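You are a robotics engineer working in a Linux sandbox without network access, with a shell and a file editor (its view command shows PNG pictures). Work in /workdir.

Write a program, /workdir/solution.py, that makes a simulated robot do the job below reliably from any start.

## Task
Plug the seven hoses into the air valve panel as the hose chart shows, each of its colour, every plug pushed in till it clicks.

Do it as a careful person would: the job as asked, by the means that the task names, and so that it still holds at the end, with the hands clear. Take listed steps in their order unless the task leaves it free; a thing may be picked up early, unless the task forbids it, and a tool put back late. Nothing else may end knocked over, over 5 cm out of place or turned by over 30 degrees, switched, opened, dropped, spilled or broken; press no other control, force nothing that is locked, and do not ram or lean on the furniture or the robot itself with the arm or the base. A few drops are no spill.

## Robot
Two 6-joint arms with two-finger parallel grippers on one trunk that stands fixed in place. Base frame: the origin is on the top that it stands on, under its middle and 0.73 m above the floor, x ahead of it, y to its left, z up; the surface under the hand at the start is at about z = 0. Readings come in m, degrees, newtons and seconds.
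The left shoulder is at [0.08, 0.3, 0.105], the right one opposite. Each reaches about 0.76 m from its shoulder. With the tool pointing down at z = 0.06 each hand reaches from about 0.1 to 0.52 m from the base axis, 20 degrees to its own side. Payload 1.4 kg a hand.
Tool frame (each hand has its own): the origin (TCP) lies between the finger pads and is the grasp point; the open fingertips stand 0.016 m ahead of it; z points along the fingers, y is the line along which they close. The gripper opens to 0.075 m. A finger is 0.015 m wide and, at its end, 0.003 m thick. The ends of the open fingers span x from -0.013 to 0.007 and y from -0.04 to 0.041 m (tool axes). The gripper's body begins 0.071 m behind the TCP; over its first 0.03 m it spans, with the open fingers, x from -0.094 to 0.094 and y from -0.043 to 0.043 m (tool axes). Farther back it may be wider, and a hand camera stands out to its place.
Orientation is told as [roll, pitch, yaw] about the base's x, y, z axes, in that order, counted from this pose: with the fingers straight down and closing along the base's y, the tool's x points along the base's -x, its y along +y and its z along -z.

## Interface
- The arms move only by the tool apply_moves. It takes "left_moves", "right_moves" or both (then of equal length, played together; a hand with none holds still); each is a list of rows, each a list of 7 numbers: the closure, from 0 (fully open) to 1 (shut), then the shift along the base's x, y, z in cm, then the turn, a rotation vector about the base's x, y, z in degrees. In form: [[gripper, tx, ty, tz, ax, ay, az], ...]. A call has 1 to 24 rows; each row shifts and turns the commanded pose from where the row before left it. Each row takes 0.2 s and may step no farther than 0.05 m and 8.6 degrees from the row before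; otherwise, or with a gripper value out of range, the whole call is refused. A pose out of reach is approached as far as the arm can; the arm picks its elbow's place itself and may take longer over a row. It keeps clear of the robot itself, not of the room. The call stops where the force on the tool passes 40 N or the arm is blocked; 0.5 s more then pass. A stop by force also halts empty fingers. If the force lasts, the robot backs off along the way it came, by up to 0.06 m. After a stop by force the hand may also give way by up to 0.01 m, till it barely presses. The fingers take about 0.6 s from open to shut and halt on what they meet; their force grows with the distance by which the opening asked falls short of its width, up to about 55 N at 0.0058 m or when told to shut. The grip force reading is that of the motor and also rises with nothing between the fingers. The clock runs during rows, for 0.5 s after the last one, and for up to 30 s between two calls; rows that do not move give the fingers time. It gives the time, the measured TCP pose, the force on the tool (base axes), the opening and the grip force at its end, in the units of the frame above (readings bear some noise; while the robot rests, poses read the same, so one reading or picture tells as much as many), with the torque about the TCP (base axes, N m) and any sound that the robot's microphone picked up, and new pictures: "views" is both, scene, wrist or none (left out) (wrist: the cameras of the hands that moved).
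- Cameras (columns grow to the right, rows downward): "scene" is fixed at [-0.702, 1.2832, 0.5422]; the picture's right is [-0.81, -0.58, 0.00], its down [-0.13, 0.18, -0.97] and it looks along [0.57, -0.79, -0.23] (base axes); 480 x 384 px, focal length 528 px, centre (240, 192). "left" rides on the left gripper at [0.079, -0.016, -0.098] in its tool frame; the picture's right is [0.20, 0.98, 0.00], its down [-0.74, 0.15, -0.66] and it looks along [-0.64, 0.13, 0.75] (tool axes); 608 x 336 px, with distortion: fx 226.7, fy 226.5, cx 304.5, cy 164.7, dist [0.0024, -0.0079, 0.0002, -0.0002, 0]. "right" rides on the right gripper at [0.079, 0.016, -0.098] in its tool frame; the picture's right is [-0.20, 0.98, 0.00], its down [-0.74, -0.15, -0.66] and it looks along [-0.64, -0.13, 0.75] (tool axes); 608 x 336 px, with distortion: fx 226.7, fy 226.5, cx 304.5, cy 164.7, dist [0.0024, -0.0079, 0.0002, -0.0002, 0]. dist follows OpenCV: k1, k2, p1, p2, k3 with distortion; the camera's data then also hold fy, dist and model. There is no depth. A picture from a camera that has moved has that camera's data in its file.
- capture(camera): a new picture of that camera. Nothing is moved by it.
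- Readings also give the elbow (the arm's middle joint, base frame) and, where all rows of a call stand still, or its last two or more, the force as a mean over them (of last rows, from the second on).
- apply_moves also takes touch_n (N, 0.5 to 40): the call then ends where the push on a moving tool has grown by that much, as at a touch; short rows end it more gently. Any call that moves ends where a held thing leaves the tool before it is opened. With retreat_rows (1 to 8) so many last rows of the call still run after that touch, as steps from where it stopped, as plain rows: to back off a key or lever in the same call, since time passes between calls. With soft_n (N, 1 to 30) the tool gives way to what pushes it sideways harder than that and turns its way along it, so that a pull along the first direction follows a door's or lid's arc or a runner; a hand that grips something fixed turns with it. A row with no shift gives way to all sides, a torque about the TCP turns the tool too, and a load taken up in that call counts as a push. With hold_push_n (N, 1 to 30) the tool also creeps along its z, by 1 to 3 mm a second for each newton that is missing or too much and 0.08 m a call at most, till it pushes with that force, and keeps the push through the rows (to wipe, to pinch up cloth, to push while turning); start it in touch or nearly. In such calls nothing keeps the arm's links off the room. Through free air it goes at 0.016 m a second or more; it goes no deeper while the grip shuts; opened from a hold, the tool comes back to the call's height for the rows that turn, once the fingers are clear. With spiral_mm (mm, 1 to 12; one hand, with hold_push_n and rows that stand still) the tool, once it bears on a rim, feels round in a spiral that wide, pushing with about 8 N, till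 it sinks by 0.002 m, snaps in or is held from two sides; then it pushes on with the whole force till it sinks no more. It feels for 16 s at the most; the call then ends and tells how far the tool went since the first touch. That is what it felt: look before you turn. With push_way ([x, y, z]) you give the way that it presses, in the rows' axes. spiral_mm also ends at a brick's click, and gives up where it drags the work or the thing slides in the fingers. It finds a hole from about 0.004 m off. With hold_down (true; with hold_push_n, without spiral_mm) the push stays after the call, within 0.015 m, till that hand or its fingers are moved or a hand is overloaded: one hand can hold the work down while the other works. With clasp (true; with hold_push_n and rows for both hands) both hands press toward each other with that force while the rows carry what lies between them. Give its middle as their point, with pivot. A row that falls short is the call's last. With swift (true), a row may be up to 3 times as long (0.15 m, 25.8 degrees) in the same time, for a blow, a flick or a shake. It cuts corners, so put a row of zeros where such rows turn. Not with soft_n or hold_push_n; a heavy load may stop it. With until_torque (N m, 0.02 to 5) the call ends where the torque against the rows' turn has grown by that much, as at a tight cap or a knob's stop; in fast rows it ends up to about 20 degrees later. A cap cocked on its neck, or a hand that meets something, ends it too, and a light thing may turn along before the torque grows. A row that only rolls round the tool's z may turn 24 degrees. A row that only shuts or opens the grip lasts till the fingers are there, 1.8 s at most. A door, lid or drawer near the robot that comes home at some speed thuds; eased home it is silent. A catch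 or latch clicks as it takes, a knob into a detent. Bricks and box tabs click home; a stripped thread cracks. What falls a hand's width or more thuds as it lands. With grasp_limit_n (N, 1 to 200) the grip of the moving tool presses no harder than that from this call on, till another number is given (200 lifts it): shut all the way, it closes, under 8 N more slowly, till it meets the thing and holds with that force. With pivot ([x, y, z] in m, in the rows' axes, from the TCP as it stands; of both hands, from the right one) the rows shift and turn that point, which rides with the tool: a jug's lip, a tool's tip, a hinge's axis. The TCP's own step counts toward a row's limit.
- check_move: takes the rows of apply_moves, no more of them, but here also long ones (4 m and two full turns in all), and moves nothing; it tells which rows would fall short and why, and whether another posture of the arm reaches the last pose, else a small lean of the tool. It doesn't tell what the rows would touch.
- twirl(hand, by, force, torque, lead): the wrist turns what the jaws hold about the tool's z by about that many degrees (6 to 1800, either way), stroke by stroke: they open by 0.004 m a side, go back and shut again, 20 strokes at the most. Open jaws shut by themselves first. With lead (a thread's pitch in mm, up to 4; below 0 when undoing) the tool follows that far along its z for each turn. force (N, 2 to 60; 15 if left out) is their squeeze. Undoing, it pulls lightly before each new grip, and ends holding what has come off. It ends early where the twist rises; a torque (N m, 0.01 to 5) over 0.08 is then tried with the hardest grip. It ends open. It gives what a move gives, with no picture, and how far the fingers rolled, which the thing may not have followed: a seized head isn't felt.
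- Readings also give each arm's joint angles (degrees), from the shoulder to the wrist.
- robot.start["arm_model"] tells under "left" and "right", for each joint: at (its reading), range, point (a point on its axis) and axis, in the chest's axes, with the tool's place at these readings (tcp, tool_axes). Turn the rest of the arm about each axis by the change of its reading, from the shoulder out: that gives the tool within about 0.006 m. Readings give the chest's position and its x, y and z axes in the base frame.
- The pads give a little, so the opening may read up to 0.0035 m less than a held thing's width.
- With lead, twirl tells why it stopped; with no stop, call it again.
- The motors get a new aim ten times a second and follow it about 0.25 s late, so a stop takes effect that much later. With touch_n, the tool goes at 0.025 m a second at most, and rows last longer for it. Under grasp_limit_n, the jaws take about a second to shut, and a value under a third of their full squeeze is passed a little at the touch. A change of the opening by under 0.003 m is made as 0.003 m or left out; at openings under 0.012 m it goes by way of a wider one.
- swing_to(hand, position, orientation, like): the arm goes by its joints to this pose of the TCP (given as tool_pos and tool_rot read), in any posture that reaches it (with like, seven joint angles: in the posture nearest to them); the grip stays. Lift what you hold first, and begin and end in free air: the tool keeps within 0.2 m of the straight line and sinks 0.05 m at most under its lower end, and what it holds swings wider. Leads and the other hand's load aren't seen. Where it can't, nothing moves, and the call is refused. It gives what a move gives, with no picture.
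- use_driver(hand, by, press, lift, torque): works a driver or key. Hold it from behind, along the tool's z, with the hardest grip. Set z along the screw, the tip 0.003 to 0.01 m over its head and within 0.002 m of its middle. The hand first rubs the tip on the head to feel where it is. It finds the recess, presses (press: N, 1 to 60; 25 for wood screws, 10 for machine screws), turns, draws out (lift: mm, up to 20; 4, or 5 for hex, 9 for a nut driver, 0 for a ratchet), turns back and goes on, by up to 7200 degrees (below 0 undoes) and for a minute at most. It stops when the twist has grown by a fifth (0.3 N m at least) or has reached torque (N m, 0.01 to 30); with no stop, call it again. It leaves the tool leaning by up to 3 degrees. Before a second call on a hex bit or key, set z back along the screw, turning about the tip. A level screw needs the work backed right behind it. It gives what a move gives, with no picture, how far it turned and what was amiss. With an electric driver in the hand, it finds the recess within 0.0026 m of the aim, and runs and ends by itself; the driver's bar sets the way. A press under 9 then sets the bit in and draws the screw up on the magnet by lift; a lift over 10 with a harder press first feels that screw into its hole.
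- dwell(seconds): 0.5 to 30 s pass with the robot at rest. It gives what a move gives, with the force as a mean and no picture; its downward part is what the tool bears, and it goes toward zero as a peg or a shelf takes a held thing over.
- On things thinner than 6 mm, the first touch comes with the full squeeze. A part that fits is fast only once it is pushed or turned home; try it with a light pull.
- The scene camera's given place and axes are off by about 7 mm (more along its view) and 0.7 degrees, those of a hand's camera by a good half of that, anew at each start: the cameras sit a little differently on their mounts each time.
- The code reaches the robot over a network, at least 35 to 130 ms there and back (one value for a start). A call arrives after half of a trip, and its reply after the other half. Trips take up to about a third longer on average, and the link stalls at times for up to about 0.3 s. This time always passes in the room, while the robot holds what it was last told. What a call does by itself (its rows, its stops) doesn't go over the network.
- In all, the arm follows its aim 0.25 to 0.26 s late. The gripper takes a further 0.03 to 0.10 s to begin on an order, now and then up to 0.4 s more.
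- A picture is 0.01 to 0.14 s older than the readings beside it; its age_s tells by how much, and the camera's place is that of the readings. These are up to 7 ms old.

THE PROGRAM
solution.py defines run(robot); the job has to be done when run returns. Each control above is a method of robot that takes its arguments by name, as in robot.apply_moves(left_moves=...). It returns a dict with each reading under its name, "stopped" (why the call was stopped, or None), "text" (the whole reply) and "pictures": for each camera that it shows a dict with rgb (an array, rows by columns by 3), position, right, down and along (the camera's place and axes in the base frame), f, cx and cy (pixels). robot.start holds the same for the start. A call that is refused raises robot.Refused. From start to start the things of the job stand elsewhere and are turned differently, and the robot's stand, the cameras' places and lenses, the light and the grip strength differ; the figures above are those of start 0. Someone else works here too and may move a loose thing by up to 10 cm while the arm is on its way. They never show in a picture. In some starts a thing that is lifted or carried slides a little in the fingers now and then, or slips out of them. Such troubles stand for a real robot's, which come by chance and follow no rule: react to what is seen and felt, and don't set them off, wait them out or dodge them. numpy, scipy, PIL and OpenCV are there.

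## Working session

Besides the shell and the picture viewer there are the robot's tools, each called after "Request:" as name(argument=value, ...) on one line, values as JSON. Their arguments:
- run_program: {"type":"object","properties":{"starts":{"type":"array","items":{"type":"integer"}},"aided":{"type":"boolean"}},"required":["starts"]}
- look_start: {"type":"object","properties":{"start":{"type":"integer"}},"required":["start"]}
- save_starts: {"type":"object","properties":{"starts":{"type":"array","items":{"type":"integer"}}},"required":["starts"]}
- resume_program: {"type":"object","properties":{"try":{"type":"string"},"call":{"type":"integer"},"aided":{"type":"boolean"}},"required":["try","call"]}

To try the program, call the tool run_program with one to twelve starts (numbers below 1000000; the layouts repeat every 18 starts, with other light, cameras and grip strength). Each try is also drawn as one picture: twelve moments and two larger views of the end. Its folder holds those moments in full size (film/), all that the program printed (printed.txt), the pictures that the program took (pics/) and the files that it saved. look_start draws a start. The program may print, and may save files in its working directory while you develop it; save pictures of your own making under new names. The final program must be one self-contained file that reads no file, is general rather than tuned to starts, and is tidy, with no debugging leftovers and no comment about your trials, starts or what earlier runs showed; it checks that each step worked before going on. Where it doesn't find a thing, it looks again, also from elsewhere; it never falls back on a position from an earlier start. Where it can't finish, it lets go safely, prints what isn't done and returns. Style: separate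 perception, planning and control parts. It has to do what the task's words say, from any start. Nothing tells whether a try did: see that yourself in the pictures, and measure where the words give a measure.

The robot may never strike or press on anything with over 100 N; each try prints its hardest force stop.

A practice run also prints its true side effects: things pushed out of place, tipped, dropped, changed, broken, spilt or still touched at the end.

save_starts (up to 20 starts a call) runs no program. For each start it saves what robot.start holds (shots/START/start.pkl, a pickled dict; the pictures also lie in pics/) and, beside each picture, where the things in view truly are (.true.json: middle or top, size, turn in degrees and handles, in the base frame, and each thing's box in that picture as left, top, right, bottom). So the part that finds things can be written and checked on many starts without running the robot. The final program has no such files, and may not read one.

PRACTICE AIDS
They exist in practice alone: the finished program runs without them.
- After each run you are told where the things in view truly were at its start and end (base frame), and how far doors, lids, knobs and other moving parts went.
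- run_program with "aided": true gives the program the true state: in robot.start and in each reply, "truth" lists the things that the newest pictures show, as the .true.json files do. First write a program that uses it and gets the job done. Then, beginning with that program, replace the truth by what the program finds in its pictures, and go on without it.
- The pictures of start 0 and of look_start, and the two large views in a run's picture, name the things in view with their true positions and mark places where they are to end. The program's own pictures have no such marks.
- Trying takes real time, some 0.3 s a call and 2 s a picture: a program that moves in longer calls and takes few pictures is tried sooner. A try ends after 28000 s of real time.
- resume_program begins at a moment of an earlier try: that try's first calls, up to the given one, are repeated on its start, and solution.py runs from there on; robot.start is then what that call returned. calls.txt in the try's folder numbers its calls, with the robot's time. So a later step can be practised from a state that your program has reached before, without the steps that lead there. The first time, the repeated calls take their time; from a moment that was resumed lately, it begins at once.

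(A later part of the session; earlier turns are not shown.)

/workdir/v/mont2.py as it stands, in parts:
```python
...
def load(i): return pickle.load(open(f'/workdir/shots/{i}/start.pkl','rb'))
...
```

View /workdir/v/a.png

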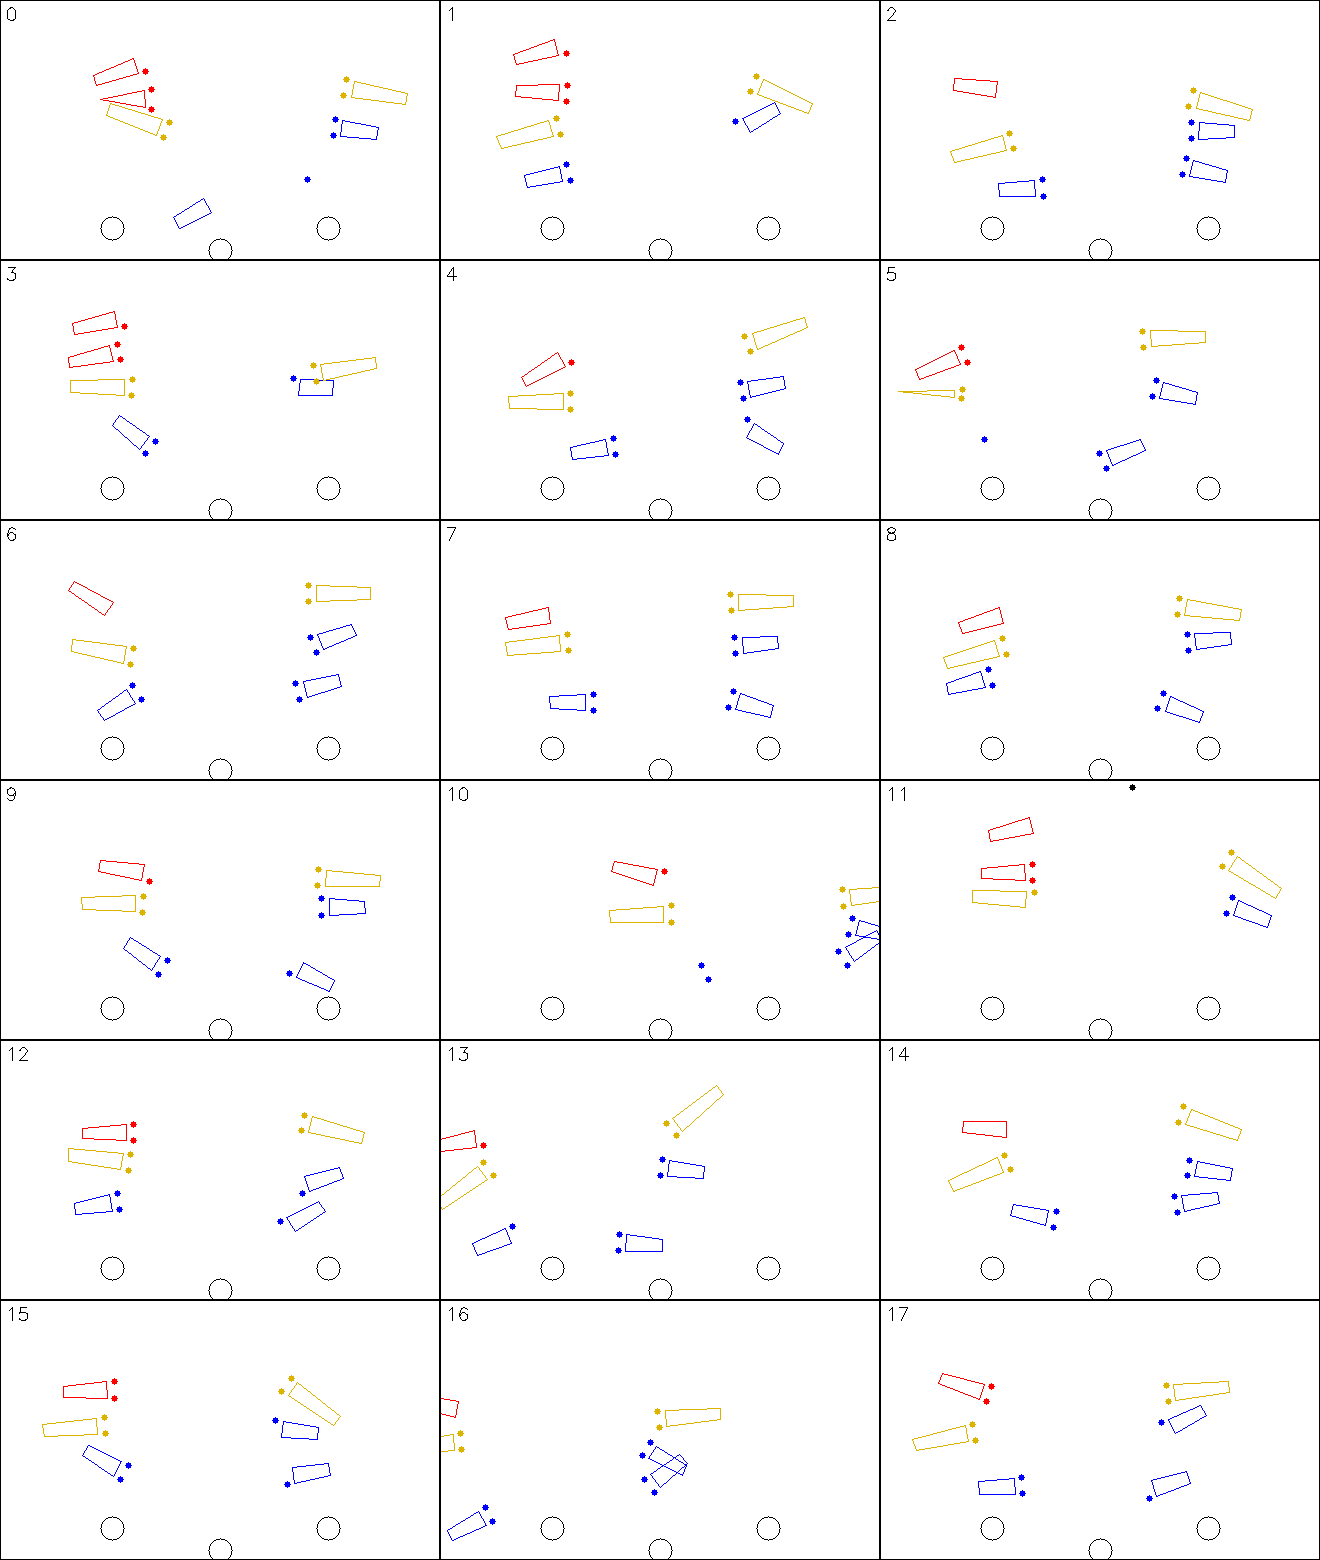

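```bash
cd /workdir; cat > v/rd.py <<'E'
import pickle,numpy as np,json
for i in range(18):
    s=pickle.load(open(f'/workdir/shots/{i}/start.pkl','rb'))
    m=s['arm_model']
    print(i,s['left_tool_pos'],s['right_tool_pos'],s['chest position'],np.round(s['chest axes'],2)[0],m['left']['point'][0],m['right']['point'][0],s['pictures']['left']['f'],s['pictures']['left']['rgb'].shape)
for c in ('scene','left','right'):
  for x in json.load(open(f'shots/11/pics/000_{c}.true.json'))['things']:
    if 'chart' in x['name']: print(x)
print(pickle.load(open(f'/workdir/shots/10/start.pkl','rb'))['text'])
print(pickle.load(open(f'/workdir/shots/10/start.pkl','rb'))['arm_model'])
E
python3 v/rd.py
```

```text
0 [0.397, 0.2938, 0.1175] [0.3983, -0.2947, 0.1256] [-0.0, -0.0002, 0.105] [1. 0. 0.] [0.06, 0.3, -0.0409] [0.06, -0.3, -0.0409] 226.7 (336, 608, 3)
1 [0.3974, 0.2933, 0.1182] [0.3976, -0.2947, 0.1258] [0.0, -0.0, 0.1049] [1. 0. 0.] [0.06, 0.3, -0.0409] [0.06, -0.3, -0.0409] 226.7 (336, 608, 3)
2 [0.3977, 0.2946, 0.1165] [0.3976, -0.294, 0.1244] [-0.0001, 0.0, 0.1049] [1. 0. 0.] [0.06, 0.3, -0.0409] [0.06, -0.3, -0.0409] 226.7 (336, 608, 3)
3 [0.3969, 0.2938, 0.1179] [0.3984, -0.2946, 0.1245] [0.0, -0.0001, 0.1049] [1. 0. 0.] [0.06, 0.3, -0.0409] [0.06, -0.3, -0.0409] 226.7 (336, 608, 3)
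4 [0.3946, 0.2943, 0.1183] [0.3971, -0.2942, 0.1249] [0.0001, -0.0001, 0.105] [1. 0. 0.] [0.06, 0.3, -0.0409] [0.06, -0.3, -0.0409] 226.7 (336, 608, 3)
5 [0.3978, 0.2939, 0.1172] [0.3981, -0.2946, 0.1249] [-0.0, -0.0001, 0.105] [1. 0. 0.] [0.06, 0.3, -0.0409] [0.06, -0.3, -0.0409] 226.7 (336, 608, 3)
6 [0.3979, 0.2938, 0.1181] [0.3977, -0.2947, 0.1257] [-0.0001, -0.0, 0.1049] [1. 0. 0.] [0.06, 0.3, -0.0409] [0.06, -0.3, -0.0409] 226.7 (336, 608, 3)
7 [0.3968, 0.2937, 0.1173] [0.3982, -0.2947, 0.1248] [-0.0, -0.0001, 0.1052] [1. 0. 0.] [0.06, 0.3, -0.0409] [0.06, -0.3, -0.0409] 226.7 (336, 608, 3)
8 [0.397, 0.2934, 0.1195] [0.3972, -0.2945, 0.1246] [-0.0001, -0.0001, 0.1052] [1. 0. 0.] [0.06, 0.3, -0.0409] [0.06, -0.3, -0.0409] 226.7 (336, 608, 3)
9 [0.3973, 0.2947, 0.1178] [0.3976, -0.2953, 0.1249] [-0.0001, 0.0001, 0.1051] [1. 0. 0.] [0.06, 0.3, -0.0409] [0.06, -0.3, -0.0409] 226.7 (336, 608, 3)
10 [0.3977, 0.294, 0.1175] [0.3974, -0.295, 0.1246] [0.0001, -0.0001, 0.1051] [1. 0. 0.] [0.06, 0.3, -0.0409] [0.06, -0.3, -0.0409] 226.7 (336, 608, 3)
11 [0.3971, 0.2938, 0.1178] [0.3976, -0.2941, 0.1249] [0.0, 0.0, 0.1048] [1. 0. 0.] [0.06, 0.3, -0.0409] [0.06, -0.3, -0.0409] 226.7 (336, 608, 3)
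12 [0.3976, 0.2939, 0.1069] [0.3983, -0.2948, 0.1251] [-0.0001, 0.0, 0.1051] [1. 0. 0.] [0.06, 0.3, -0.0409] [0.06, -0.3, -0.0409] 226.7 (336, 608, 3)
13 [0.1873, 0.6287, 0.1113] [0.3972, -0.2953, 0.1251] [0.0001, -0.0, 0.1049] [1. 0. 0.] [0.06, 0.3, -0.0409] [0.06, -0.3, -0.0409] 226.7 (336, 608, 3)
14 [0.3979, 0.2941, 0.117] [0.3983, -0.2941, 0.1248] [-0.0002, 0.0001, 0.1049] [1. 0. 0.] [0.06, 0.3, -0.0409] [0.06, -0.3, -0.0409] 226.7 (336, 608, 3)
15 [0.3972, 0.2933, 0.1168] [0.3979, -0.2936, 0.1249] [0.0001, 0.0001, 0.1049] [1. 0. 0.] [0.06, 0.3, -0.0409] [0.06, -0.3, -0.0409] 226.7 (336, 608, 3)
16 [0.1879, 0.6292, 0.1114] [0.3977, -0.295, 0.1246] [0.0001, -0.0, 0.1051] [1. 0. 0.] [0.06, 0.3, -0.0409] [0.06, -0.3, -0.0409] 226.7 (336, 608, 3)
17 [0.397, 0.294, 0.118] [0.3978, -0.2951, 0.1254] [-0.0001, 0.0001, 0.1049] [1. 0. 0.] [0.06, 0.3, -0.0409] [0.06, -0.3, -0.0409] 226.7 (336, 608, 3)
{'name': 'hose chart', 'centre': [0.673, -0.089, 0.133], 'size': [0.42, 0.193, 0.265], 'yaw': -89.0, 'tilt': 0, 'foot_top_z': [0.0, 0.265], 'box': [128, 136, 221, 219]}
{'name': 'hose chart', 'centre': [0.673, -0.089, 0.133], 'size': [0.42, 0.193, 0.265], 'yaw': -89.0, 'tilt': 0, 'foot_top_z': [0.0, 0.265], 'box': [-18, 162, 156, 346]}
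{'name': 'hose chart', 'centre': [0.673, -0.089, 0.133], 'size': [0.42, 0.193, 0.265], 'yaw': -89.0, 'tilt': 0, 'foot_top_z': [0.0, 0.265], 'box': [327, 130, 626, 347]}
time_s: 0.0
left_tool_pos: [0.3977, 0.294, 0.1175]
left_tool_rot: [-0.6, 0.1, 0.2]
left_contact_force: [-0.7, -0.1, 0.5]
left_moment: [-0.01, -0.01, -0.02]
left_grip_width: 0.075
left_grasp_force: 0.1
left_joint angles: [0.6, 24.7, 0.0, 76.2, 79.2, 89.4, 0.8]
left_elbow: [0.1902, 0.2988, 0.3449]
right_tool_pos: [0.3974, -0.295, 0.1246]
right_tool_rot: [0.6, 0.8, -0.3]
right_contact_force: [0.3, -0.5, -0.6]
right_moment: [-0.01, -0.02, -0.02]
right_grip_width: 0.075
right_grasp_force: 0.0
right_joint angles: [0.5, 25.4, 0.0, 73.6, 81.7, 89.4, 0.7]
right_elbow: [0.1929, -0.2989, 0.3429]
chest position: [0.0001, -0.0001, 0.1051]
chest axes: [[1.0, 0.0, 0.0], [0.0, 1.0, 0.0], [0.0, 0.0, 1.0]]
{'left': {'at': [0.63, 24.67, 0.0, 76.2, 79.2, 89.45, 0.85], 'range': [[-148.0, 173.0], [-88.0, 118.0], [0.0, 0.0], [2.0, 175.0], [-88.0, 88.0], [2.0, 178.0], [-118.0, 118.0]], 'point': [[0.06, 0.3, -0.0409], [0.08, 0.2998, 0.0], [0.08, 0.2998, 0.0], [0.1902, 0.2985, 0.2399], [0.4421, 0.2958, 0.2526], [0.4815, 0.2954, 0.1786], [0.442, 0.2955, 0.1433]], 'axis': [[0.0, 0.0, -1.0], [0.011, 0.9999, 0.0], [0.0, 0.0, 0.0], [0.011, 0.9999, 0.0], [0.011, 0.9999, 0.0], [0.9999, -0.011, -0.0013], [0.0014, 0.0096, 1.0]], 'slides': [False, False, False, False, False, False, False], 'tcp': [0.3978, 0.294, 0.0124], 'tool_axes': [[-1.0, -0.0038, 0.0015], [-0.0038, 0.9999, -0.0096], [-0.0014, -0.0096, -1.0]]}, 'right': {'at': [0.46, 25.43, 0.0, 73.61, 81.75, 89.4, 0.72], 'range': [[-148.0, 173.0], [-88.0, 118.0], [0.0, 0.0], [2.0, 175.0], [-88.0, 88.0], [2.0, 178.0], [-118.0, 118.0]], 'point': [[0.06, -0.3, -0.0409], [0.08, -0.2998, 0.0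], [0.08, -0.2998, 0.0], [0.1933, -0.2989, 0.2385], [0.4447, -0.2969, 0.2592], [0.4832, -0.2966, 0.1847], [0.4432, -0.2966, 0.1499]], 'axis': [[0.0, 0.0, 1.0], [-0.008, 1.0, 0.0], [0.0, 0.0, 0.0], [-0.008, 1.0, 0.0], [-0.008, 1.0, 0.0], [-0.9999, -0.008, 0.0137], [-0.0137, 0.0104, -0.9999]], 'slides': [False, False, False, False, False, False, False], 'tcp': [0.3974, -0.295, 0.0196], 'tool_axes': [[-0.9999, 0.0046, 0.0138], [0.0047, 0.9999, 0.0103], [-0.0137, 0.0104, -0.9999]]}}
```

```bash
cd /workdir; mkdir -p dev; cat > dev/base.py <<'E'
import numpy as np, pickle, time, os, math
from scipy.spatial.transform import Rotation as Rot
R0=np.diag([-1.,1,-1])
def rpy2R(rpy): return Rot.from_euler('xyz',rpy,degrees=True).as_matrix()@R0
def R2rpy(R): return Rot.from_matrix(R@R0).as_euler('xyz',degrees=True)
class Dev:
    def __init__(s,robot):
        s.r=robot; s.last=robot.start; s.log=[]; s.g={'left':0.,'right':0.}
        s.cmd={h:s.pose(h) for h in ('left','right')}
    def pose(s,h,r=None):
        r=r or s.last
        return np.array(r[h+'_tool_pos']),rpy2R(r[h+'_tool_rot'])
    def rec(s,tag,r):
        s.log.append((tag,r))
        if 'left_tool_pos' in r: s.last=r
    def rows(s,h,p,R,g=None,step=0.035,rs=7.,frm=None):
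        p0,R0_=frm or s.cmd[h]
        g=s.g[h] if g is None else g
        d=np.array(p)-p0; rv=Rot.from_matrix(R@R0_.T).as_rotvec(degrees=True)
        n=max(1,int(np.ceil(max(np.linalg.norm(d)/step,np.linalg.norm(rv)/rs))))
        return [[g,*(d*100/n),*(rv/n)] for _ in range(n)]
    def go(s,h,p,R,g=None,views=None,step=0.035,rs=7.,tag='',hold=1,meas=False,**kw):
        rows=s.rows(h,p,R,g,step,rs,s.pose(h) if meas else None)
        if g is not None: s.g[h]=g
        rows+= [[s.g[h],0,0,0,0,0,0]]*hold
        while rows:
            c,rows=rows[:24],rows[24:]
            a=dict(kw); a[h+'_moves']=[[float(x) for x in r] for r in c]
            if views and not rows: a['views']=views
            t=time.time(); r=s.r.apply_moves(**a); s.rec(tag,r)
            if r['stopped']: print('STOP',r['stopped']); break
        s.cmd[h]=(np.array(p,float),R)
        pm,Rm=s.pose(h)
        print(tag,h,'t',r['time_s'],'real %.1f'%(time.time()-t),'err',np.round((pm-p)*1000,1),np.round(Rot.from_matrix(Rm@R.T).as_rotvec(degrees=True),1),'F',r[h+'_contact_force'],'w',r[h+'_grip_width'],'q',r[h+'_joint angles'])
        return r
    def cap(s,c,tag=''):
        r=s.r.capture(camera=c); s.rec(tag,r); return r
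    def save(s,name='log.pkl'):
        pickle.dump(s.log,open(name,'wb'))
E
cat > dev/e1.py <<'E'
def run(robot):
    print(os.getcwd(),os.listdir('.'),os.path.exists('/workdir/dev'),os.cpu_count())
    d=Dev(robot)
    d.go('left',[0.40,0.29,0.22],rpy2R([0,0,0]),tag='up')
    r=d.go('left',[0.36,0.0,0.22],rpy2R([0,0,0]),tag='a',views='both')
    print(r['text']); print([k for k in r])
    d.go('left',[0.36,0.0,0.12],rpy2R([0,0,0]),tag='b',views='wrist')
    d.go('left',[0.30,0.0,0.12],rpy2R([0,0,0]),tag='c',views='wrist')
    d.go('left',[0.42,0.0,0.12],rpy2R([0,0,0]),tag='d',views='wrist')
    d.go('left',[0.33,0.05,0.10],rpy2R([0,0,-30]),tag='e',views='wrist')
    d.go('left',[0.33,0.05,0.10],rpy2R([0,-30,-30]),tag='f',views='wrist')
    d.go('left',[0.35,0.05,0.18],rpy2R([0,0,0]),tag='g')
    # look at the left gripper with the right camera
    d.go('right',[0.35,-0.18,0.17],rpy2R([0,0,0]),tag='h')
    d.go('right',[0.35,-0.12,0.2],rpy2R([0,-50,90]),tag='i',views='both')
    d.go('left',[0.35,0.05,0.18],rpy2R([0,0,-80]),tag='j')
    r=d.cap('right','j2'); print(r['text'],[k for k in r])
    d.go('left',[0.35,0.05,0.18],rpy2R([0,0,-80]),g=1,tag='k',hold=4,views='wrist')
    d.cap('right','k2')
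    d.save()
E
cat dev/base.py dev/e1.py > solution.py
```

```text
(no output)
```

Request:
run_program(starts=[2], aided=true)

```text
start 2: the program ran to its end; ended at 23 s after 14 calls; force stops 0; side effects: none; picture: runs/003_start2/film.png
truly, at the start (base frame, m): blue air hose middle [0.168, 0.238, 0.003]; blue hose plug middle [0.15, 0.158, 0.006], turned 160.0 degrees; blue hose plug middle [0.195, 0.161, 0.006], turned 164.0 degrees; blue air hose middle [0.213, -0.31, 0.003]; blue hose plug middle [0.209, -0.228, 0.006], turned 150.0 degrees; blue hose plug middle [0.253, -0.239, 0.006], turned 138.0 degrees; blue air hose middle [0.33, -0.332, 0.003]; blue hose plug middle [0.309, -0.253, 0.006], turned 162.0 degrees; blue hose plug middle [0.354, -0.254, 0.006], turned 150.0 degrees; yellow air hose middle [0.277, 0.346, 0.003]; yellow hose plug middle [0.281, 0.24, 0.006], turned 162.0 degrees; yellow hose plug middle [0.324, 0.251, 0.006], turned 170.0 degrees; yellow air hose middle [0.393, -0.353, 0.003]; yellow hose plug middle [0.399, -0.247, 0.006], turned 136.0 degrees; yellow hose plug middle [0.442, -0.259, 0.006], turned 138.0 degrees; red air hose middle [0.456, 0.354, 0.003]
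truly, at the end (base frame, m): blue air hose middle [0.168, 0.238, 0.003]; blue hose plug middle [0.15, 0.158, 0.006], turned 160.0 degrees; blue hose plug middle [0.195, 0.161, 0.006], turned 164.0 degrees; blue air hose middle [0.213, -0.31, 0.003]; blue hose plug middle [0.209, -0.228, 0.006], turned 150.0 degrees; blue hose plug middle [0.253, -0.239, 0.006], turned 138.0 degrees; blue air hose middle [0.33, -0.332, 0.003]; blue hose plug middle [0.309, -0.253, 0.006], turned 162.0 degrees; blue hose plug middle [0.354, -0.254, 0.006], turned 150.0 degrees; yellow air hose middle [0.277, 0.346, 0.003]; yellow hose plug middle [0.281, 0.24, 0.006], turned 162.0 degrees; yellow hose plug middle [0.324, 0.251, 0.006], turned 170.0 degrees; yellow air hose middle [0.393, -0.353, 0.003]; yellow hose plug middle [0.399, -0.247, 0.006], turned 136.0 degrees; yellow hose plug middle [0.442, -0.259, 0.006], turned 138.0 degrees; red air hose middle [0.456, 0.354, 0.003]
 reach, approached as far as the arm can: row 5 (row 5: joint 4 at its end (1 is at the shoulder); short by 0.022 m and 0.0 degrees)
right_tool_pos: [0.3976, -0.2938, 0.1244]
right_tool_rot: [0.6, 0.7, -0.2]
right_contact_force: [-0.9, 0.1, -1.0]
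right_moment: [-0.02, -0.01, -0.01]
right_grip_width: 0.075
right_grasp_force: 0.0
right_joint angles: [0.6, 25.4, 0.0, 73.6, 81.7, 89.4, 0.9]
right_elbow: [0.1931, -0.299, 0.344]
left joints allow a turn about the tool's z of: [140.0, -100.0]
chest position: [-0.0001, 0.0, 0.1049]
chest axes: [[1.0, 0.0, 0.0], [0.0, 1.0, 0.0], [0.0, 0.0, 1.0]]
['stopped', 'text', 'time_s', 'left_tool_pos', 'left_tool_rot', 'left_contact_force', 'left_moment', 'left_grip_width', 'left_grasp_force', 'left_joint angles', 'left_elbow', 'left hand out of reach, approached as far as the arm can', 'right_tool_pos', 'right_tool_rot', 'right_contact_force', 'right_moment', 'right_grip_width', 'right_grasp_force', 'right_joint angles', 'right_elbow', "left joints allow a turn about the tool's z of", 'chest position', 'chest axes', 'truth', 'pictures']
b left t 3.9 real 3.5 err [ 16.8 153.  -62.1] [-0.9 -0.3 -0.2] F [-0.6, -0.2, 0.9] w 0.075 q [21.9, 26.7, 0.0, 86.8, 65.9, 89.3, 21.7]
c left t 5.1 real 2.4 err [ 18.5 154.7 -70.3] [-0.3  1.  -0.2] F [2.9, -0.1, 0.9] w 0.075 q [25.4, 16.8, 0.0, 102.7, 61.3, 89.3, 25.2]
d left t 6.7 real 2.5 err [ 18.  150.6 -66.5] [-1.  -1.2  0.5] F [-4.4, 1.7, -0.9] w 0.075 q [19.3, 40.0, 0.0, 66.6, 72.0, 89.5, 19.7]
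e left t 8.5 real 4.6 err [ 83.1 121.  -62.4] [ -7.7 -13.8   3.9] F [11.5, -5.6, -0.3] w 0.075 q [19.9, 20.2, 0.0, 100.2, 43.9, 88.1, -5.9]
f left t 10.3 real 4.2 err [ 51.4 145.7 -47.6] [-2.4 -7.4  1.4] F [5.2, -1.1, 3.8] w 0.0749 q [16.3, -5.5, 0.0, 132.1, 16.3, 83.7, -10.6]
g left t 12.6 real 3.3 err [ 16.5 151.1 -68.4] [-1.2 -1.  -1. ] F [-3.2, 0.2, -0.7] w 0.075 q [15.5, 19.2, 0.0, 85.0, 74.6, 89.1, 14.5]
h right t 13.9 real 1.7 err [  4.   -8.6 -15.5] [0.4 1.7 1.4] F [0.0, -0.5, -1.7] w 0.075 q [18.0, 20.7, 0.0, 73.6, 87.1, 89.1, 16.6]
i right t 17.7 real 7.5 err [  4.4 -10.3  -3.4] [-0.6 -0.6 -0.7] F [-1.8, 0.6, -0.7] w 0.075 q [13.9, 2.1, 0.0, 92.5, 68.5, 42.8, -68.3]
j left t 20.9 real 3.9 err [ 21.5 153.2 -71.6] [-0.5  0.8  1.6] F [3.0, -0.9, 0.4] w 0.075 q [23.2, 17.6, 0.0, 87.9, 75.1, 89.2, -55.2]
taken ['stopped', 'text', 'taken', 'truth', 'pictures']
k left t 23.0 real 3.5 err [ 21.5 153.4 -72.1] [-0.5  0.9  0.7] F [3.2, 0.3, 1.4] w 0.0 q [23.3, 17.6, 0.0, 88.1, 75.1, 89.2, -56.1]
```

```bash
cd /workdir; ls -R runs/003_start2 | head -80 | tr '\n' ' '; head -c 1800 runs/003_start2/printed.txt; cat runs/003_start2/calls.txt | cut -c1-200
```

```text
runs/003_start2: calls.txt film film.png log.pkl pics printed.txt solution.py  runs/003_start2/film: 00_0s.png 01_3s.png 02_3s.png 03_9s.png 04_9s.png 05_14s.png 06_14s.png 07_18s.png 08_18s.png 09_23s.png 10_23s.png 11_23s.png  runs/003_start2/pics: 000_left.json 000_left.png 000_right.json 000_right.png 000_scene.json 000_scene.png 002_left.json 002_left.png 002_scene.json 002_scene.png 003_left.json 003_left.png 004_left.json 004_left.png 005_left.json 005_left.png 006_left.json 006_left.png 008_left.json 008_left.png 012_right.json 012_right.png 012_scene.json 012_scene.png 014_right.json 014_right.png 015_left.json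 015_left.png 017_right.json 017_right.png /workdir/runs/003_start2 ['.link', 'solution.py', 'printed.txt', 'pics'] True 2
up left t 1.0 real 1.3 err [ -0.4   3.9 -67.9] [-0.6 -1.1 -0. ] F [-3.1, -0.2, -1.6] w 0.075 q [0.7, 25.0, 0.0, 67.6, 86.3, 89.5, 0.7]
a left t 2.6 real 3.9 err [ 15.8 153.8 -67.2] [-1.  -0.6 -0.9] F [-4.7, 1.6, -1.6] w 0.075 q [21.9, 26.6, 0.0, 65.3, 87.3, 89.3, 21.0]
time_s: 2.6
left_tool_pos: [0.3758, 0.1538, 0.1528]
left_tool_rot: [-1.0, -0.6, -0.9]
left_contact_force: [-4.7, 1.6, -1.6]
left_moment: [-0.04, 0.0, -0.02]
left_grip_width: 0.075
left_grasp_force: 0.1
left_joint angles: [21.9, 26.6, 0.0, 65.3, 87.3, 89.3, 21.0]
left_elbow: [0.1879, 0.2492, 0.3409]
left hand out of reach, approached as far as the arm can: row 5 (row 5: joint 4 at its end (1 is at the shoulder); short by 0.022 m and 0.0 degrees)
right_tool_pos: [0.3976, -0.2938, 0.1244]
right_tool_rot: [0.6, 0.7, -0.2]
right_contact_force: [-0.9, 0.1, -1.0]
right_moment: [-0.02, -0.01, -0.01]
right_grip_width: 0.075
right_grasp_force: 0.0
right_joint angles: [0.6, 25.4, 0.0, 73.6, 81.7, 89.4, 0.9]
right_elbow: [0.1931, -0.299, 0.344]
left joints allow a turn about the tool's z of: [140.0, -100.0]
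chest position: [-0.0001, 0.0, 0.1049]
chest axes: [[1.0, 0.0, 0.0], [0.0, 1.0, 0.0], [0.0, 0.0, 1.0]]
['stopped', 'text', 'time_s', 'left_tool_pos', 'left_tool_rot', 'left_contact_force', 'left_moment', 'left_grip_width', 'left_grasp_force', 'left_joint angles', 'left_elbow', 'left hand out of reach, approached as far as the arm can', 'right_tool_pos', 'right_tool_rot', 'right_contact_force', 'right_moment', 'right_grip_width', 'right_grasp_force', 'right_joint angles', 'right_elbow', "left joints allow a turn about the tool's z of", 'chest position', 'chest axes', 'truth', 'pictures']
b left t 3.9 real 3.5 err [ 16.8 153.  -62.1] [-01 1.0 s apply_moves
2 2.6 s apply_moves
3 3.9 s apply_moves
4 5.1 s apply_moves
5 6.7 s apply_moves
6 8.5 s apply_moves
7 10.3 s apply_moves
8 12.6 s apply_moves
9 13.9 s apply_moves
10 17.7 s apply_moves
11 20.9 s apply_moves
12 21.0 s capture
13 23.0 s apply_moves
14 23.0 s capture
```

View /workdir/runs/003_start2/film.png

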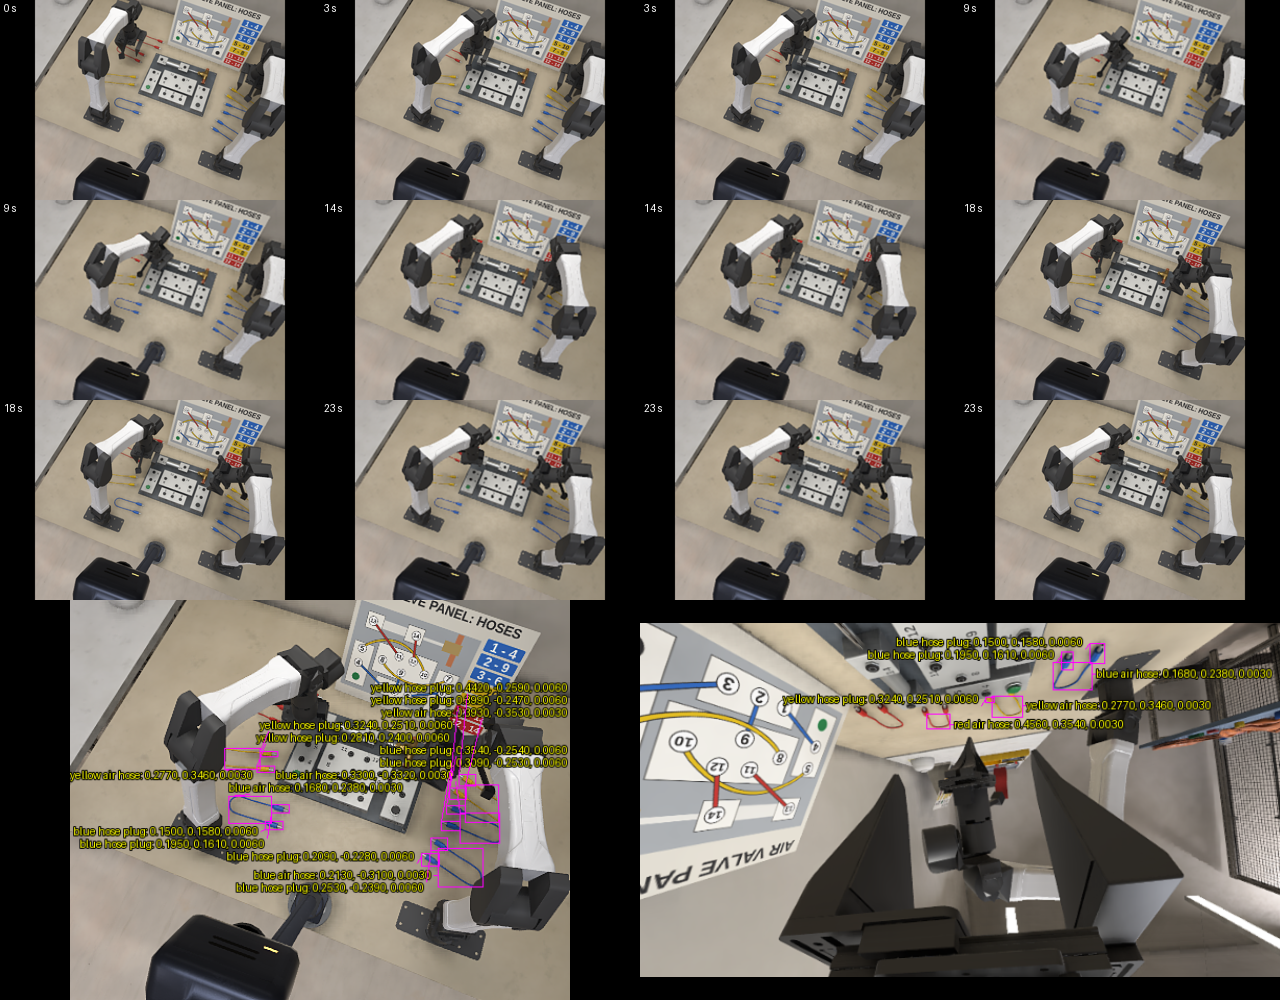

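```bash
cd /workdir; cat > v/show.py <<'E'
import cv2,numpy as np,sys
# usage: show.py out ncols scale files...   (wrist pictures are turned upright)
out,nc,sc=sys.argv[1],int(sys.argv[2]),float(sys.argv[3])
ims=[]
for f in sys.argv[4:]:
    crop=None
    if ':' in f: f,c=f.split(':'); crop=list(map(int,c.split(',')))
    im=cv2.imread(f)
    if crop: im=im[crop[1]:crop[3],crop[0]:crop[2]]
    if 'scene' not in f and ('left' in f or 'right' in f): im=im[::-1,::-1]
    im=cv2.resize(im,None,fx=sc,fy=sc,interpolation=cv2.INTER_CUBIC if sc>1 else cv2.INTER_AREA)
    cv2.putText(im,f.split('/')[-1][:-4],(3,12),0,0.45,(0,255,0),1)
    ims.append(im)
h=max(i.shape[0] for i in ims); w=max(i.shape[1] for i in ims)
ims=[np.pad(i,((0,h-i.shape[0]),(0,w-i.shape[1]),(0,0))) for i in ims]
while len(ims)%nc: ims.append(np.zeros_like(ims[0]))
cv2.imwrite(out,np.vstack([np.hstack(ims[k:k+nc]) for k in range(0,len(ims),nc)]))
E
P=runs/003_start2/pics; python3 v/show.py v/a.png 2 1.2 $P/002_left.png $P/003_left.png $P/004_left.png $P/008_left.png $P/012_right.png $P/015_left.png;  python3 v/show.py v/b.png 3 3 $P/012_right.png:230,90,450,290 $P/014_right.png:230,90,450,290 $P/017_right.png:230,90,450,290
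```

```text
(no output)
```

View /workdir/v/a.png

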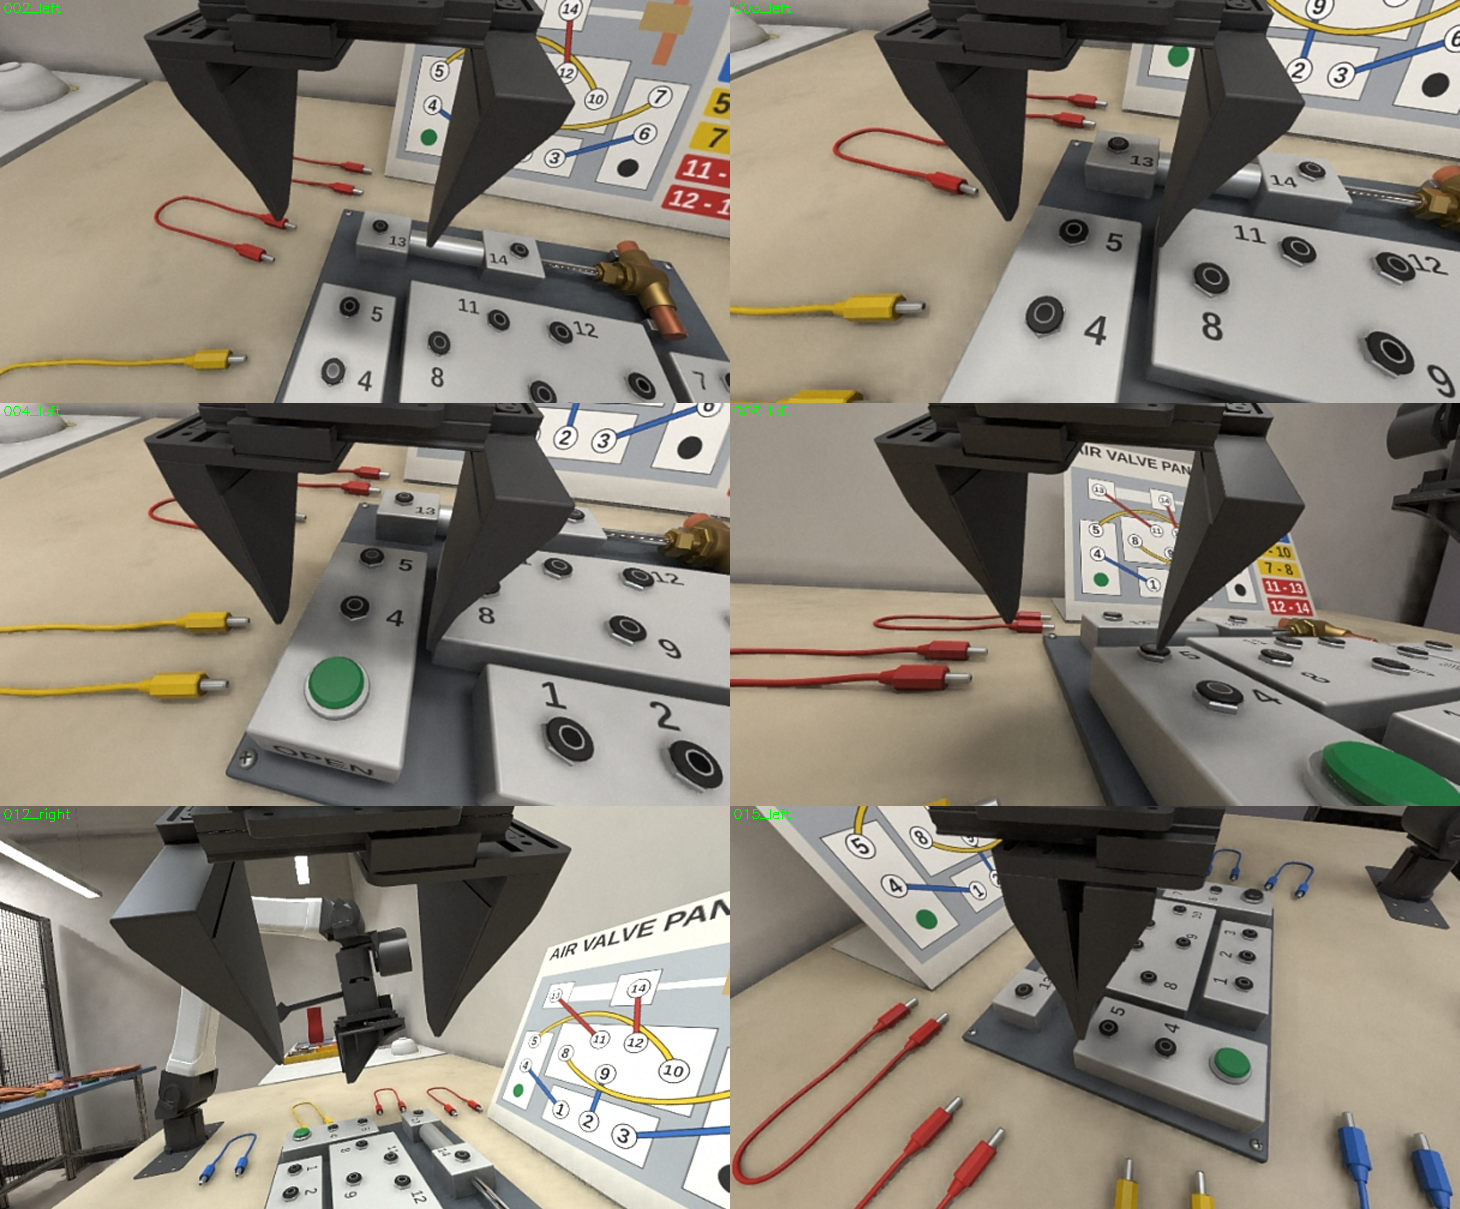

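View /workdir/v/b.png

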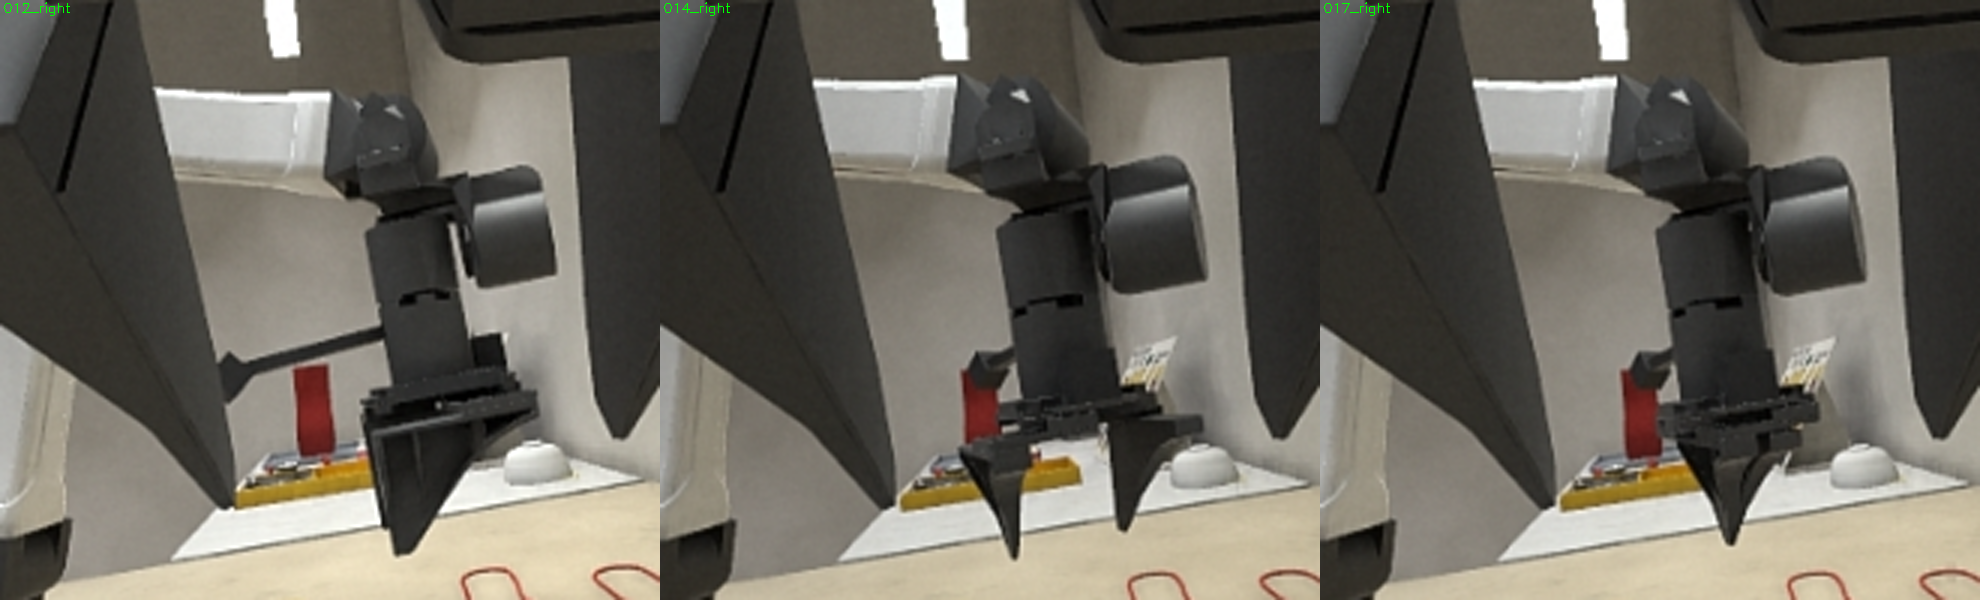

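```bash
cd /workdir; cat > dev/kin.py <<'E'
import numpy as np, math
class Kin:
    """closed form; q = six joint angles in degrees"""
    L1,L2,BEND,L3,LZ,LX,OFF=0.264,0.2522,13.76,0.074,0.1662,0.0440,0.02
    LO=np.array([-148,-88,2,-88,2,-118.]); HI=np.array([173,118,175,88,178,118.])
    def __init__(s,side):
        s.sg=1 if side=='left' else -1
        s.base=np.array([0.06,0.3*s.sg,0.105])
    def fk(s,q,links=False):
        a=np.radians(q); y=-s.sg*a[0]
        e=np.array([math.cos(y),math.sin(y),0]); n=np.array([-e[1],e[0],0]); Z=np.array([0,0,1.])
        d=lambda t:math.sin(t)*e+math.cos(t)*Z
        S=s.base+s.OFF*e; E=S+s.L1*d(a[1]); P=E+s.L2*d(a[1]+a[2]-math.radians(s.BEND))
        t=a[1]+a[2]+a[3]; u=d(t); W=P+s.L3*u; x0=d(t+math.pi/2)
        w=s.sg*(a[4]-math.pi/2)
        z=math.cos(w)*u+math.sin(w)*n; y0=np.cross(z,x0)
        r=-s.sg*a[5]
        x=math.cos(r)*x0+math.sin(r)*y0
        R=np.column_stack([x,np.cross(z,x),z])
        p=W+s.LZ*z+s.LX*x
        return (p,R,[S,E,P,W]) if links else (p,R)
    def ik(s,p,R):
        x,z=R[:,0],R[:,2]
        W=p-s.LZ*z-s.LX*x-s.base
        y=math.atan2(W[1],W[0]); e=np.array([math.cos(y),math.sin(y),0]); n=np.array([-e[1],e[0],0])
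        t=math.atan2(z@e,z[2])%(2*math.pi); w=math.asin(max(-1,min(1,z@n)))
        r=math.hypot(W[0],W[1])-s.OFF-s.L3*math.sin(t); h=W[2]-s.L3*math.cos(t)
        D=math.hypot(r,h); c=(D*D-s.L1**2-s.L2**2)/(2*s.L1*s.L2)
        if abs(c)>=1: return None
        b=math.acos(c); q2=math.atan2(r,h)-math.atan2(s.L2*math.sin(b),s.L1+s.L2*c); q3=b+math.radians(s.BEND)
        x0=math.cos(t)*e-math.sin(t)*np.array([0,0,1.]); y0=np.cross(z,x0)
        ro=math.atan2(x@y0,x@x0)
        return np.degrees([-s.sg*y,q2,q3,t-q2-q3,s.sg*w+math.pi/2,-s.sg*ro])
    def margin(s,q):
        return -99 if q is None else float(min((q-s.LO).min(),(s.HI-q).min()))
def q6(r,h):
    q=r[h+'_joint angles']; return np.array([q[0],q[1],*q[3:]])
E
cat > v/t.py <<'E'
import sys; sys.path.insert(0,'dev')
from base import *; from kin import *
L=pickle.load(open('runs/003_start2/log.pkl','rb'))
for tag,r in L:
    if 'left_tool_pos' not in r: continue
    for h in ('left','right'):
        k=Kin(h); q=q6(r,h); p,R=k.fk(q); pm=np.array(r[h+'_tool_pos']); Rm=rpy2R(r[h+'_tool_rot'])
        print(tag,h,np.round(R.T@(pm-p)*1000,1),np.round(Rot.from_matrix(Rm@R.T).as_rotvec(degrees=True),1),np.round(k.ik(pm,Rm)-q,1))
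    for c,P in r['pictures'].items():
        if c=='scene': continue
        pm=np.array(r[c+'_tool_pos']); Rm=rpy2R(r[c+'_tool_rot'])
        print('   cam',c,np.round(Rm.T@(P['position']-pm),4),np.round(Rm.T@P['right'],3),np.round(Rm.T@P['along'],3),P['age_s'])
E
python3 v/t.py | tail -32
```

```text
up left [-0.  0. -0.] [-0.1 -0.  -0. ] [-0.  -0.  -0.  -0.  -0.1 -0. ]
up right [-0.   0.3  0.4] [ 0.  -0.   0.1] [ 0.1 -0.   0.1 -0.1 -0.  -0. ]
a left [-0.2 -0.2 -0.5] [-0.1 -0.1  0. ] [ 0.  -0.  -0.1 -0.  -0.   0. ]
a right [-0.   0.2  0.4] [ 0.  -0.   0.1] [ 0.  -0.   0.1 -0.1 -0.  -0.1]
   cam left [ 0.079  -0.0168 -0.0976] [0.203 0.979 0.   ] [-0.643  0.133  0.754] 0.028
b left [ 0.   0.1 -0.1] [-0. -0.  0.] [-0. -0.  0.  0. -0. -0.]
b right [-0.   0.3  0.4] [ 0.  -0.   0.1] [ 0.1 -0.   0.1 -0.1 -0.  -0. ]
   cam left [ 0.0792 -0.017  -0.0976] [0.203 0.979 0.001] [-0.644  0.133  0.753] 0.04
c left [-0.1  0.4  0.2] [-0. -0. -0.] [-0.1 -0.   0.1 -0.1  0.  -0.1]
c right [-0.   0.3  0.4] [ 0.  -0.   0.1] [ 0.1 -0.   0.1 -0.1 -0.  -0. ]
   cam left [ 0.0792 -0.017  -0.0975] [ 0.202  0.979 -0.   ] [-0.644  0.133  0.753] 0.03
d left [-0.2  0.2  0.2] [-0.1 -0.1  0.1] [-0.  -0.1  0.1 -0.2 -0.   0. ]
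d right [-0.   0.2  0.4] [ 0.  -0.   0.1] [ 0.  -0.   0.1 -0.1 -0.  -0.1]
   cam left [ 0.0791 -0.0168 -0.0981] [ 0.202  0.979 -0.   ] [-0.643  0.133  0.754] 0.052
e left [-0.3 -0.1 -0.1] [-0.1  0.   0. ] [-0.   0.1 -0.1  0.1 -0.1  0. ]
e right [-0.   0.3  0.4] [ 0.  -0.   0.1] [ 0.1 -0.   0.1 -0.1 -0.  -0. ]
   cam left [ 0.0794 -0.0172 -0.0976] [ 0.202  0.979 -0.001] [-0.645  0.133  0.753] 0.042
f left [-0.2  0.4  0.1] [ 0.  -0.1 -0. ] [-0.  -0.   0.  -0.1  0.  -0.1]
f right [-0.   0.3  0.4] [ 0.  -0.   0.1] [ 0.1 -0.   0.1 -0.1 -0.  -0. ]
   cam left [ 0.0788 -0.0172 -0.098 ] [0.203 0.979 0.   ] [-0.644  0.133  0.753] 0.054
g left [-0.4  0.1 -0.1] [-0.  -0.1 -0. ] [-0.  0. -0. -0. -0. -0.]
g right [-0.   0.2  0.4] [ 0.  -0.   0.1] [ 0.  -0.   0.1 -0.1 -0.  -0.1]
h left [-0.  -0.   0.1] [-0.  -0.   0.1] [-0.  -0.   0.  -0.  -0.   0.1]
h right [ 0.  -0.1  0. ] [-0.1  0.1  0. ] [ 0.   0.1 -0.1  0.1  0.  -0. ]
i left [ 0.2 -0.4 -0.2] [-0. -0.  0.] [ 0.1 -0.  -0.   0.  -0.   0.1]
i right [ 0.1 -0.4  0. ] [-0.  0. -0.] [-0.   0.1 -0.1  0.   0.   0. ]
   cam right [ 0.0787  0.0167 -0.0977] [-0.202  0.979  0.001] [-0.643 -0.133  0.754] 0.037
j left [-0.1  0.1  0.2] [ 0. -0. -0.] [ 0.   0.   0.  -0.1  0.   0. ]
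j right [-0.1 -0.2  0.4] [ 0.   0.1 -0.1] [ 0.   0.   0.  -0.1  0.   0.2]
k left [ 0.1  0.4 -0.1] [-0.1 -0.1  0.1] [-0.1 -0.   0.  -0.1 -0.   0. ]
k right [-0.4 -0.  -0.1] [0. 0. 0.] [ 0.   0.  -0.1  0.1 -0.   0. ]
   cam left [ 0.078  -0.0167 -0.0977] [ 0.202  0.979 -0.   ] [-0.643  0.133  0.754] 0.052
```

```bash
cd /workdir; cat > dev/e2.py <<'E'
CAM={'left':(np.array([0.079,-0.0168,-0.0977]),np.array([[0.202,0.979,0],[-0.738,0.152,-0.657],[-0.643,0.133,0.754]]).T),
     'right':(np.array([0.079,0.0168,-0.0977]),np.array([[-0.202,0.979,0],[-0.738,-0.152,-0.657],[-0.643,-0.133,0.754]]).T)}
def path_ok(k,a,b,m=4):
    rv=Rot.from_matrix(b[1]@a[1].T).as_rotvec()
    for t in np.linspace(0,1,15):
        if k.margin(k.ik(a[0]+t*(b[0]-a[0]),Rot.from_rotvec(t*rv).as_matrix()@a[1]))<m: return False
    return True
def run(robot):
    d=Dev(robot); rng=np.random.default_rng(1)
    C=np.array([0.35,0.02,0.03])
    for h in ('left','right'):
        k=Kin(h); home=d.cmd[h]; n=0
        for it in range(200000):
            p=np.array([rng.uniform(0.22,0.42),rng.uniform(-0.15,0.15),rng.uniform(0.085,0.2)])
            R=Rot.from_euler('yz',[rng.uniform(-45,15),rng.uniform(-80,80)],degrees=True).as_matrix()@R0
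            if k.margin(k.ik(p,R))<6: continue
            c=p+R@CAM[h][0]; v=(R@CAM[h][1]).T@(C-c)
            if c[2]<0.1 or abs(v[0]/v[2])>0.35 or not -0.55<v[1]/v[2]<-0.25 or v[2]<0: continue
            if not path_ok(k,d.cmd[h],(p,R)): continue
            d.go(h,p,R,views='wrist',tag='v%d'%n,hold=2); n+=1
            if n in (4,8):
                for j,dd in enumerate(([0.005,0,0],[-0.005,0,0],[0,0.005,0],[0,-0.005,0])):
                    p=p+np.array(dd); d.go(h,p,R,views='wrist',tag='s%d'%j,hold=2)
            if n==11: break
        d.go(h,home[0],home[1],tag='home')
    d.save()
E
cat dev/base.py dev/kin.py dev/e2.py > solution.py
```

```text
(no output)
```

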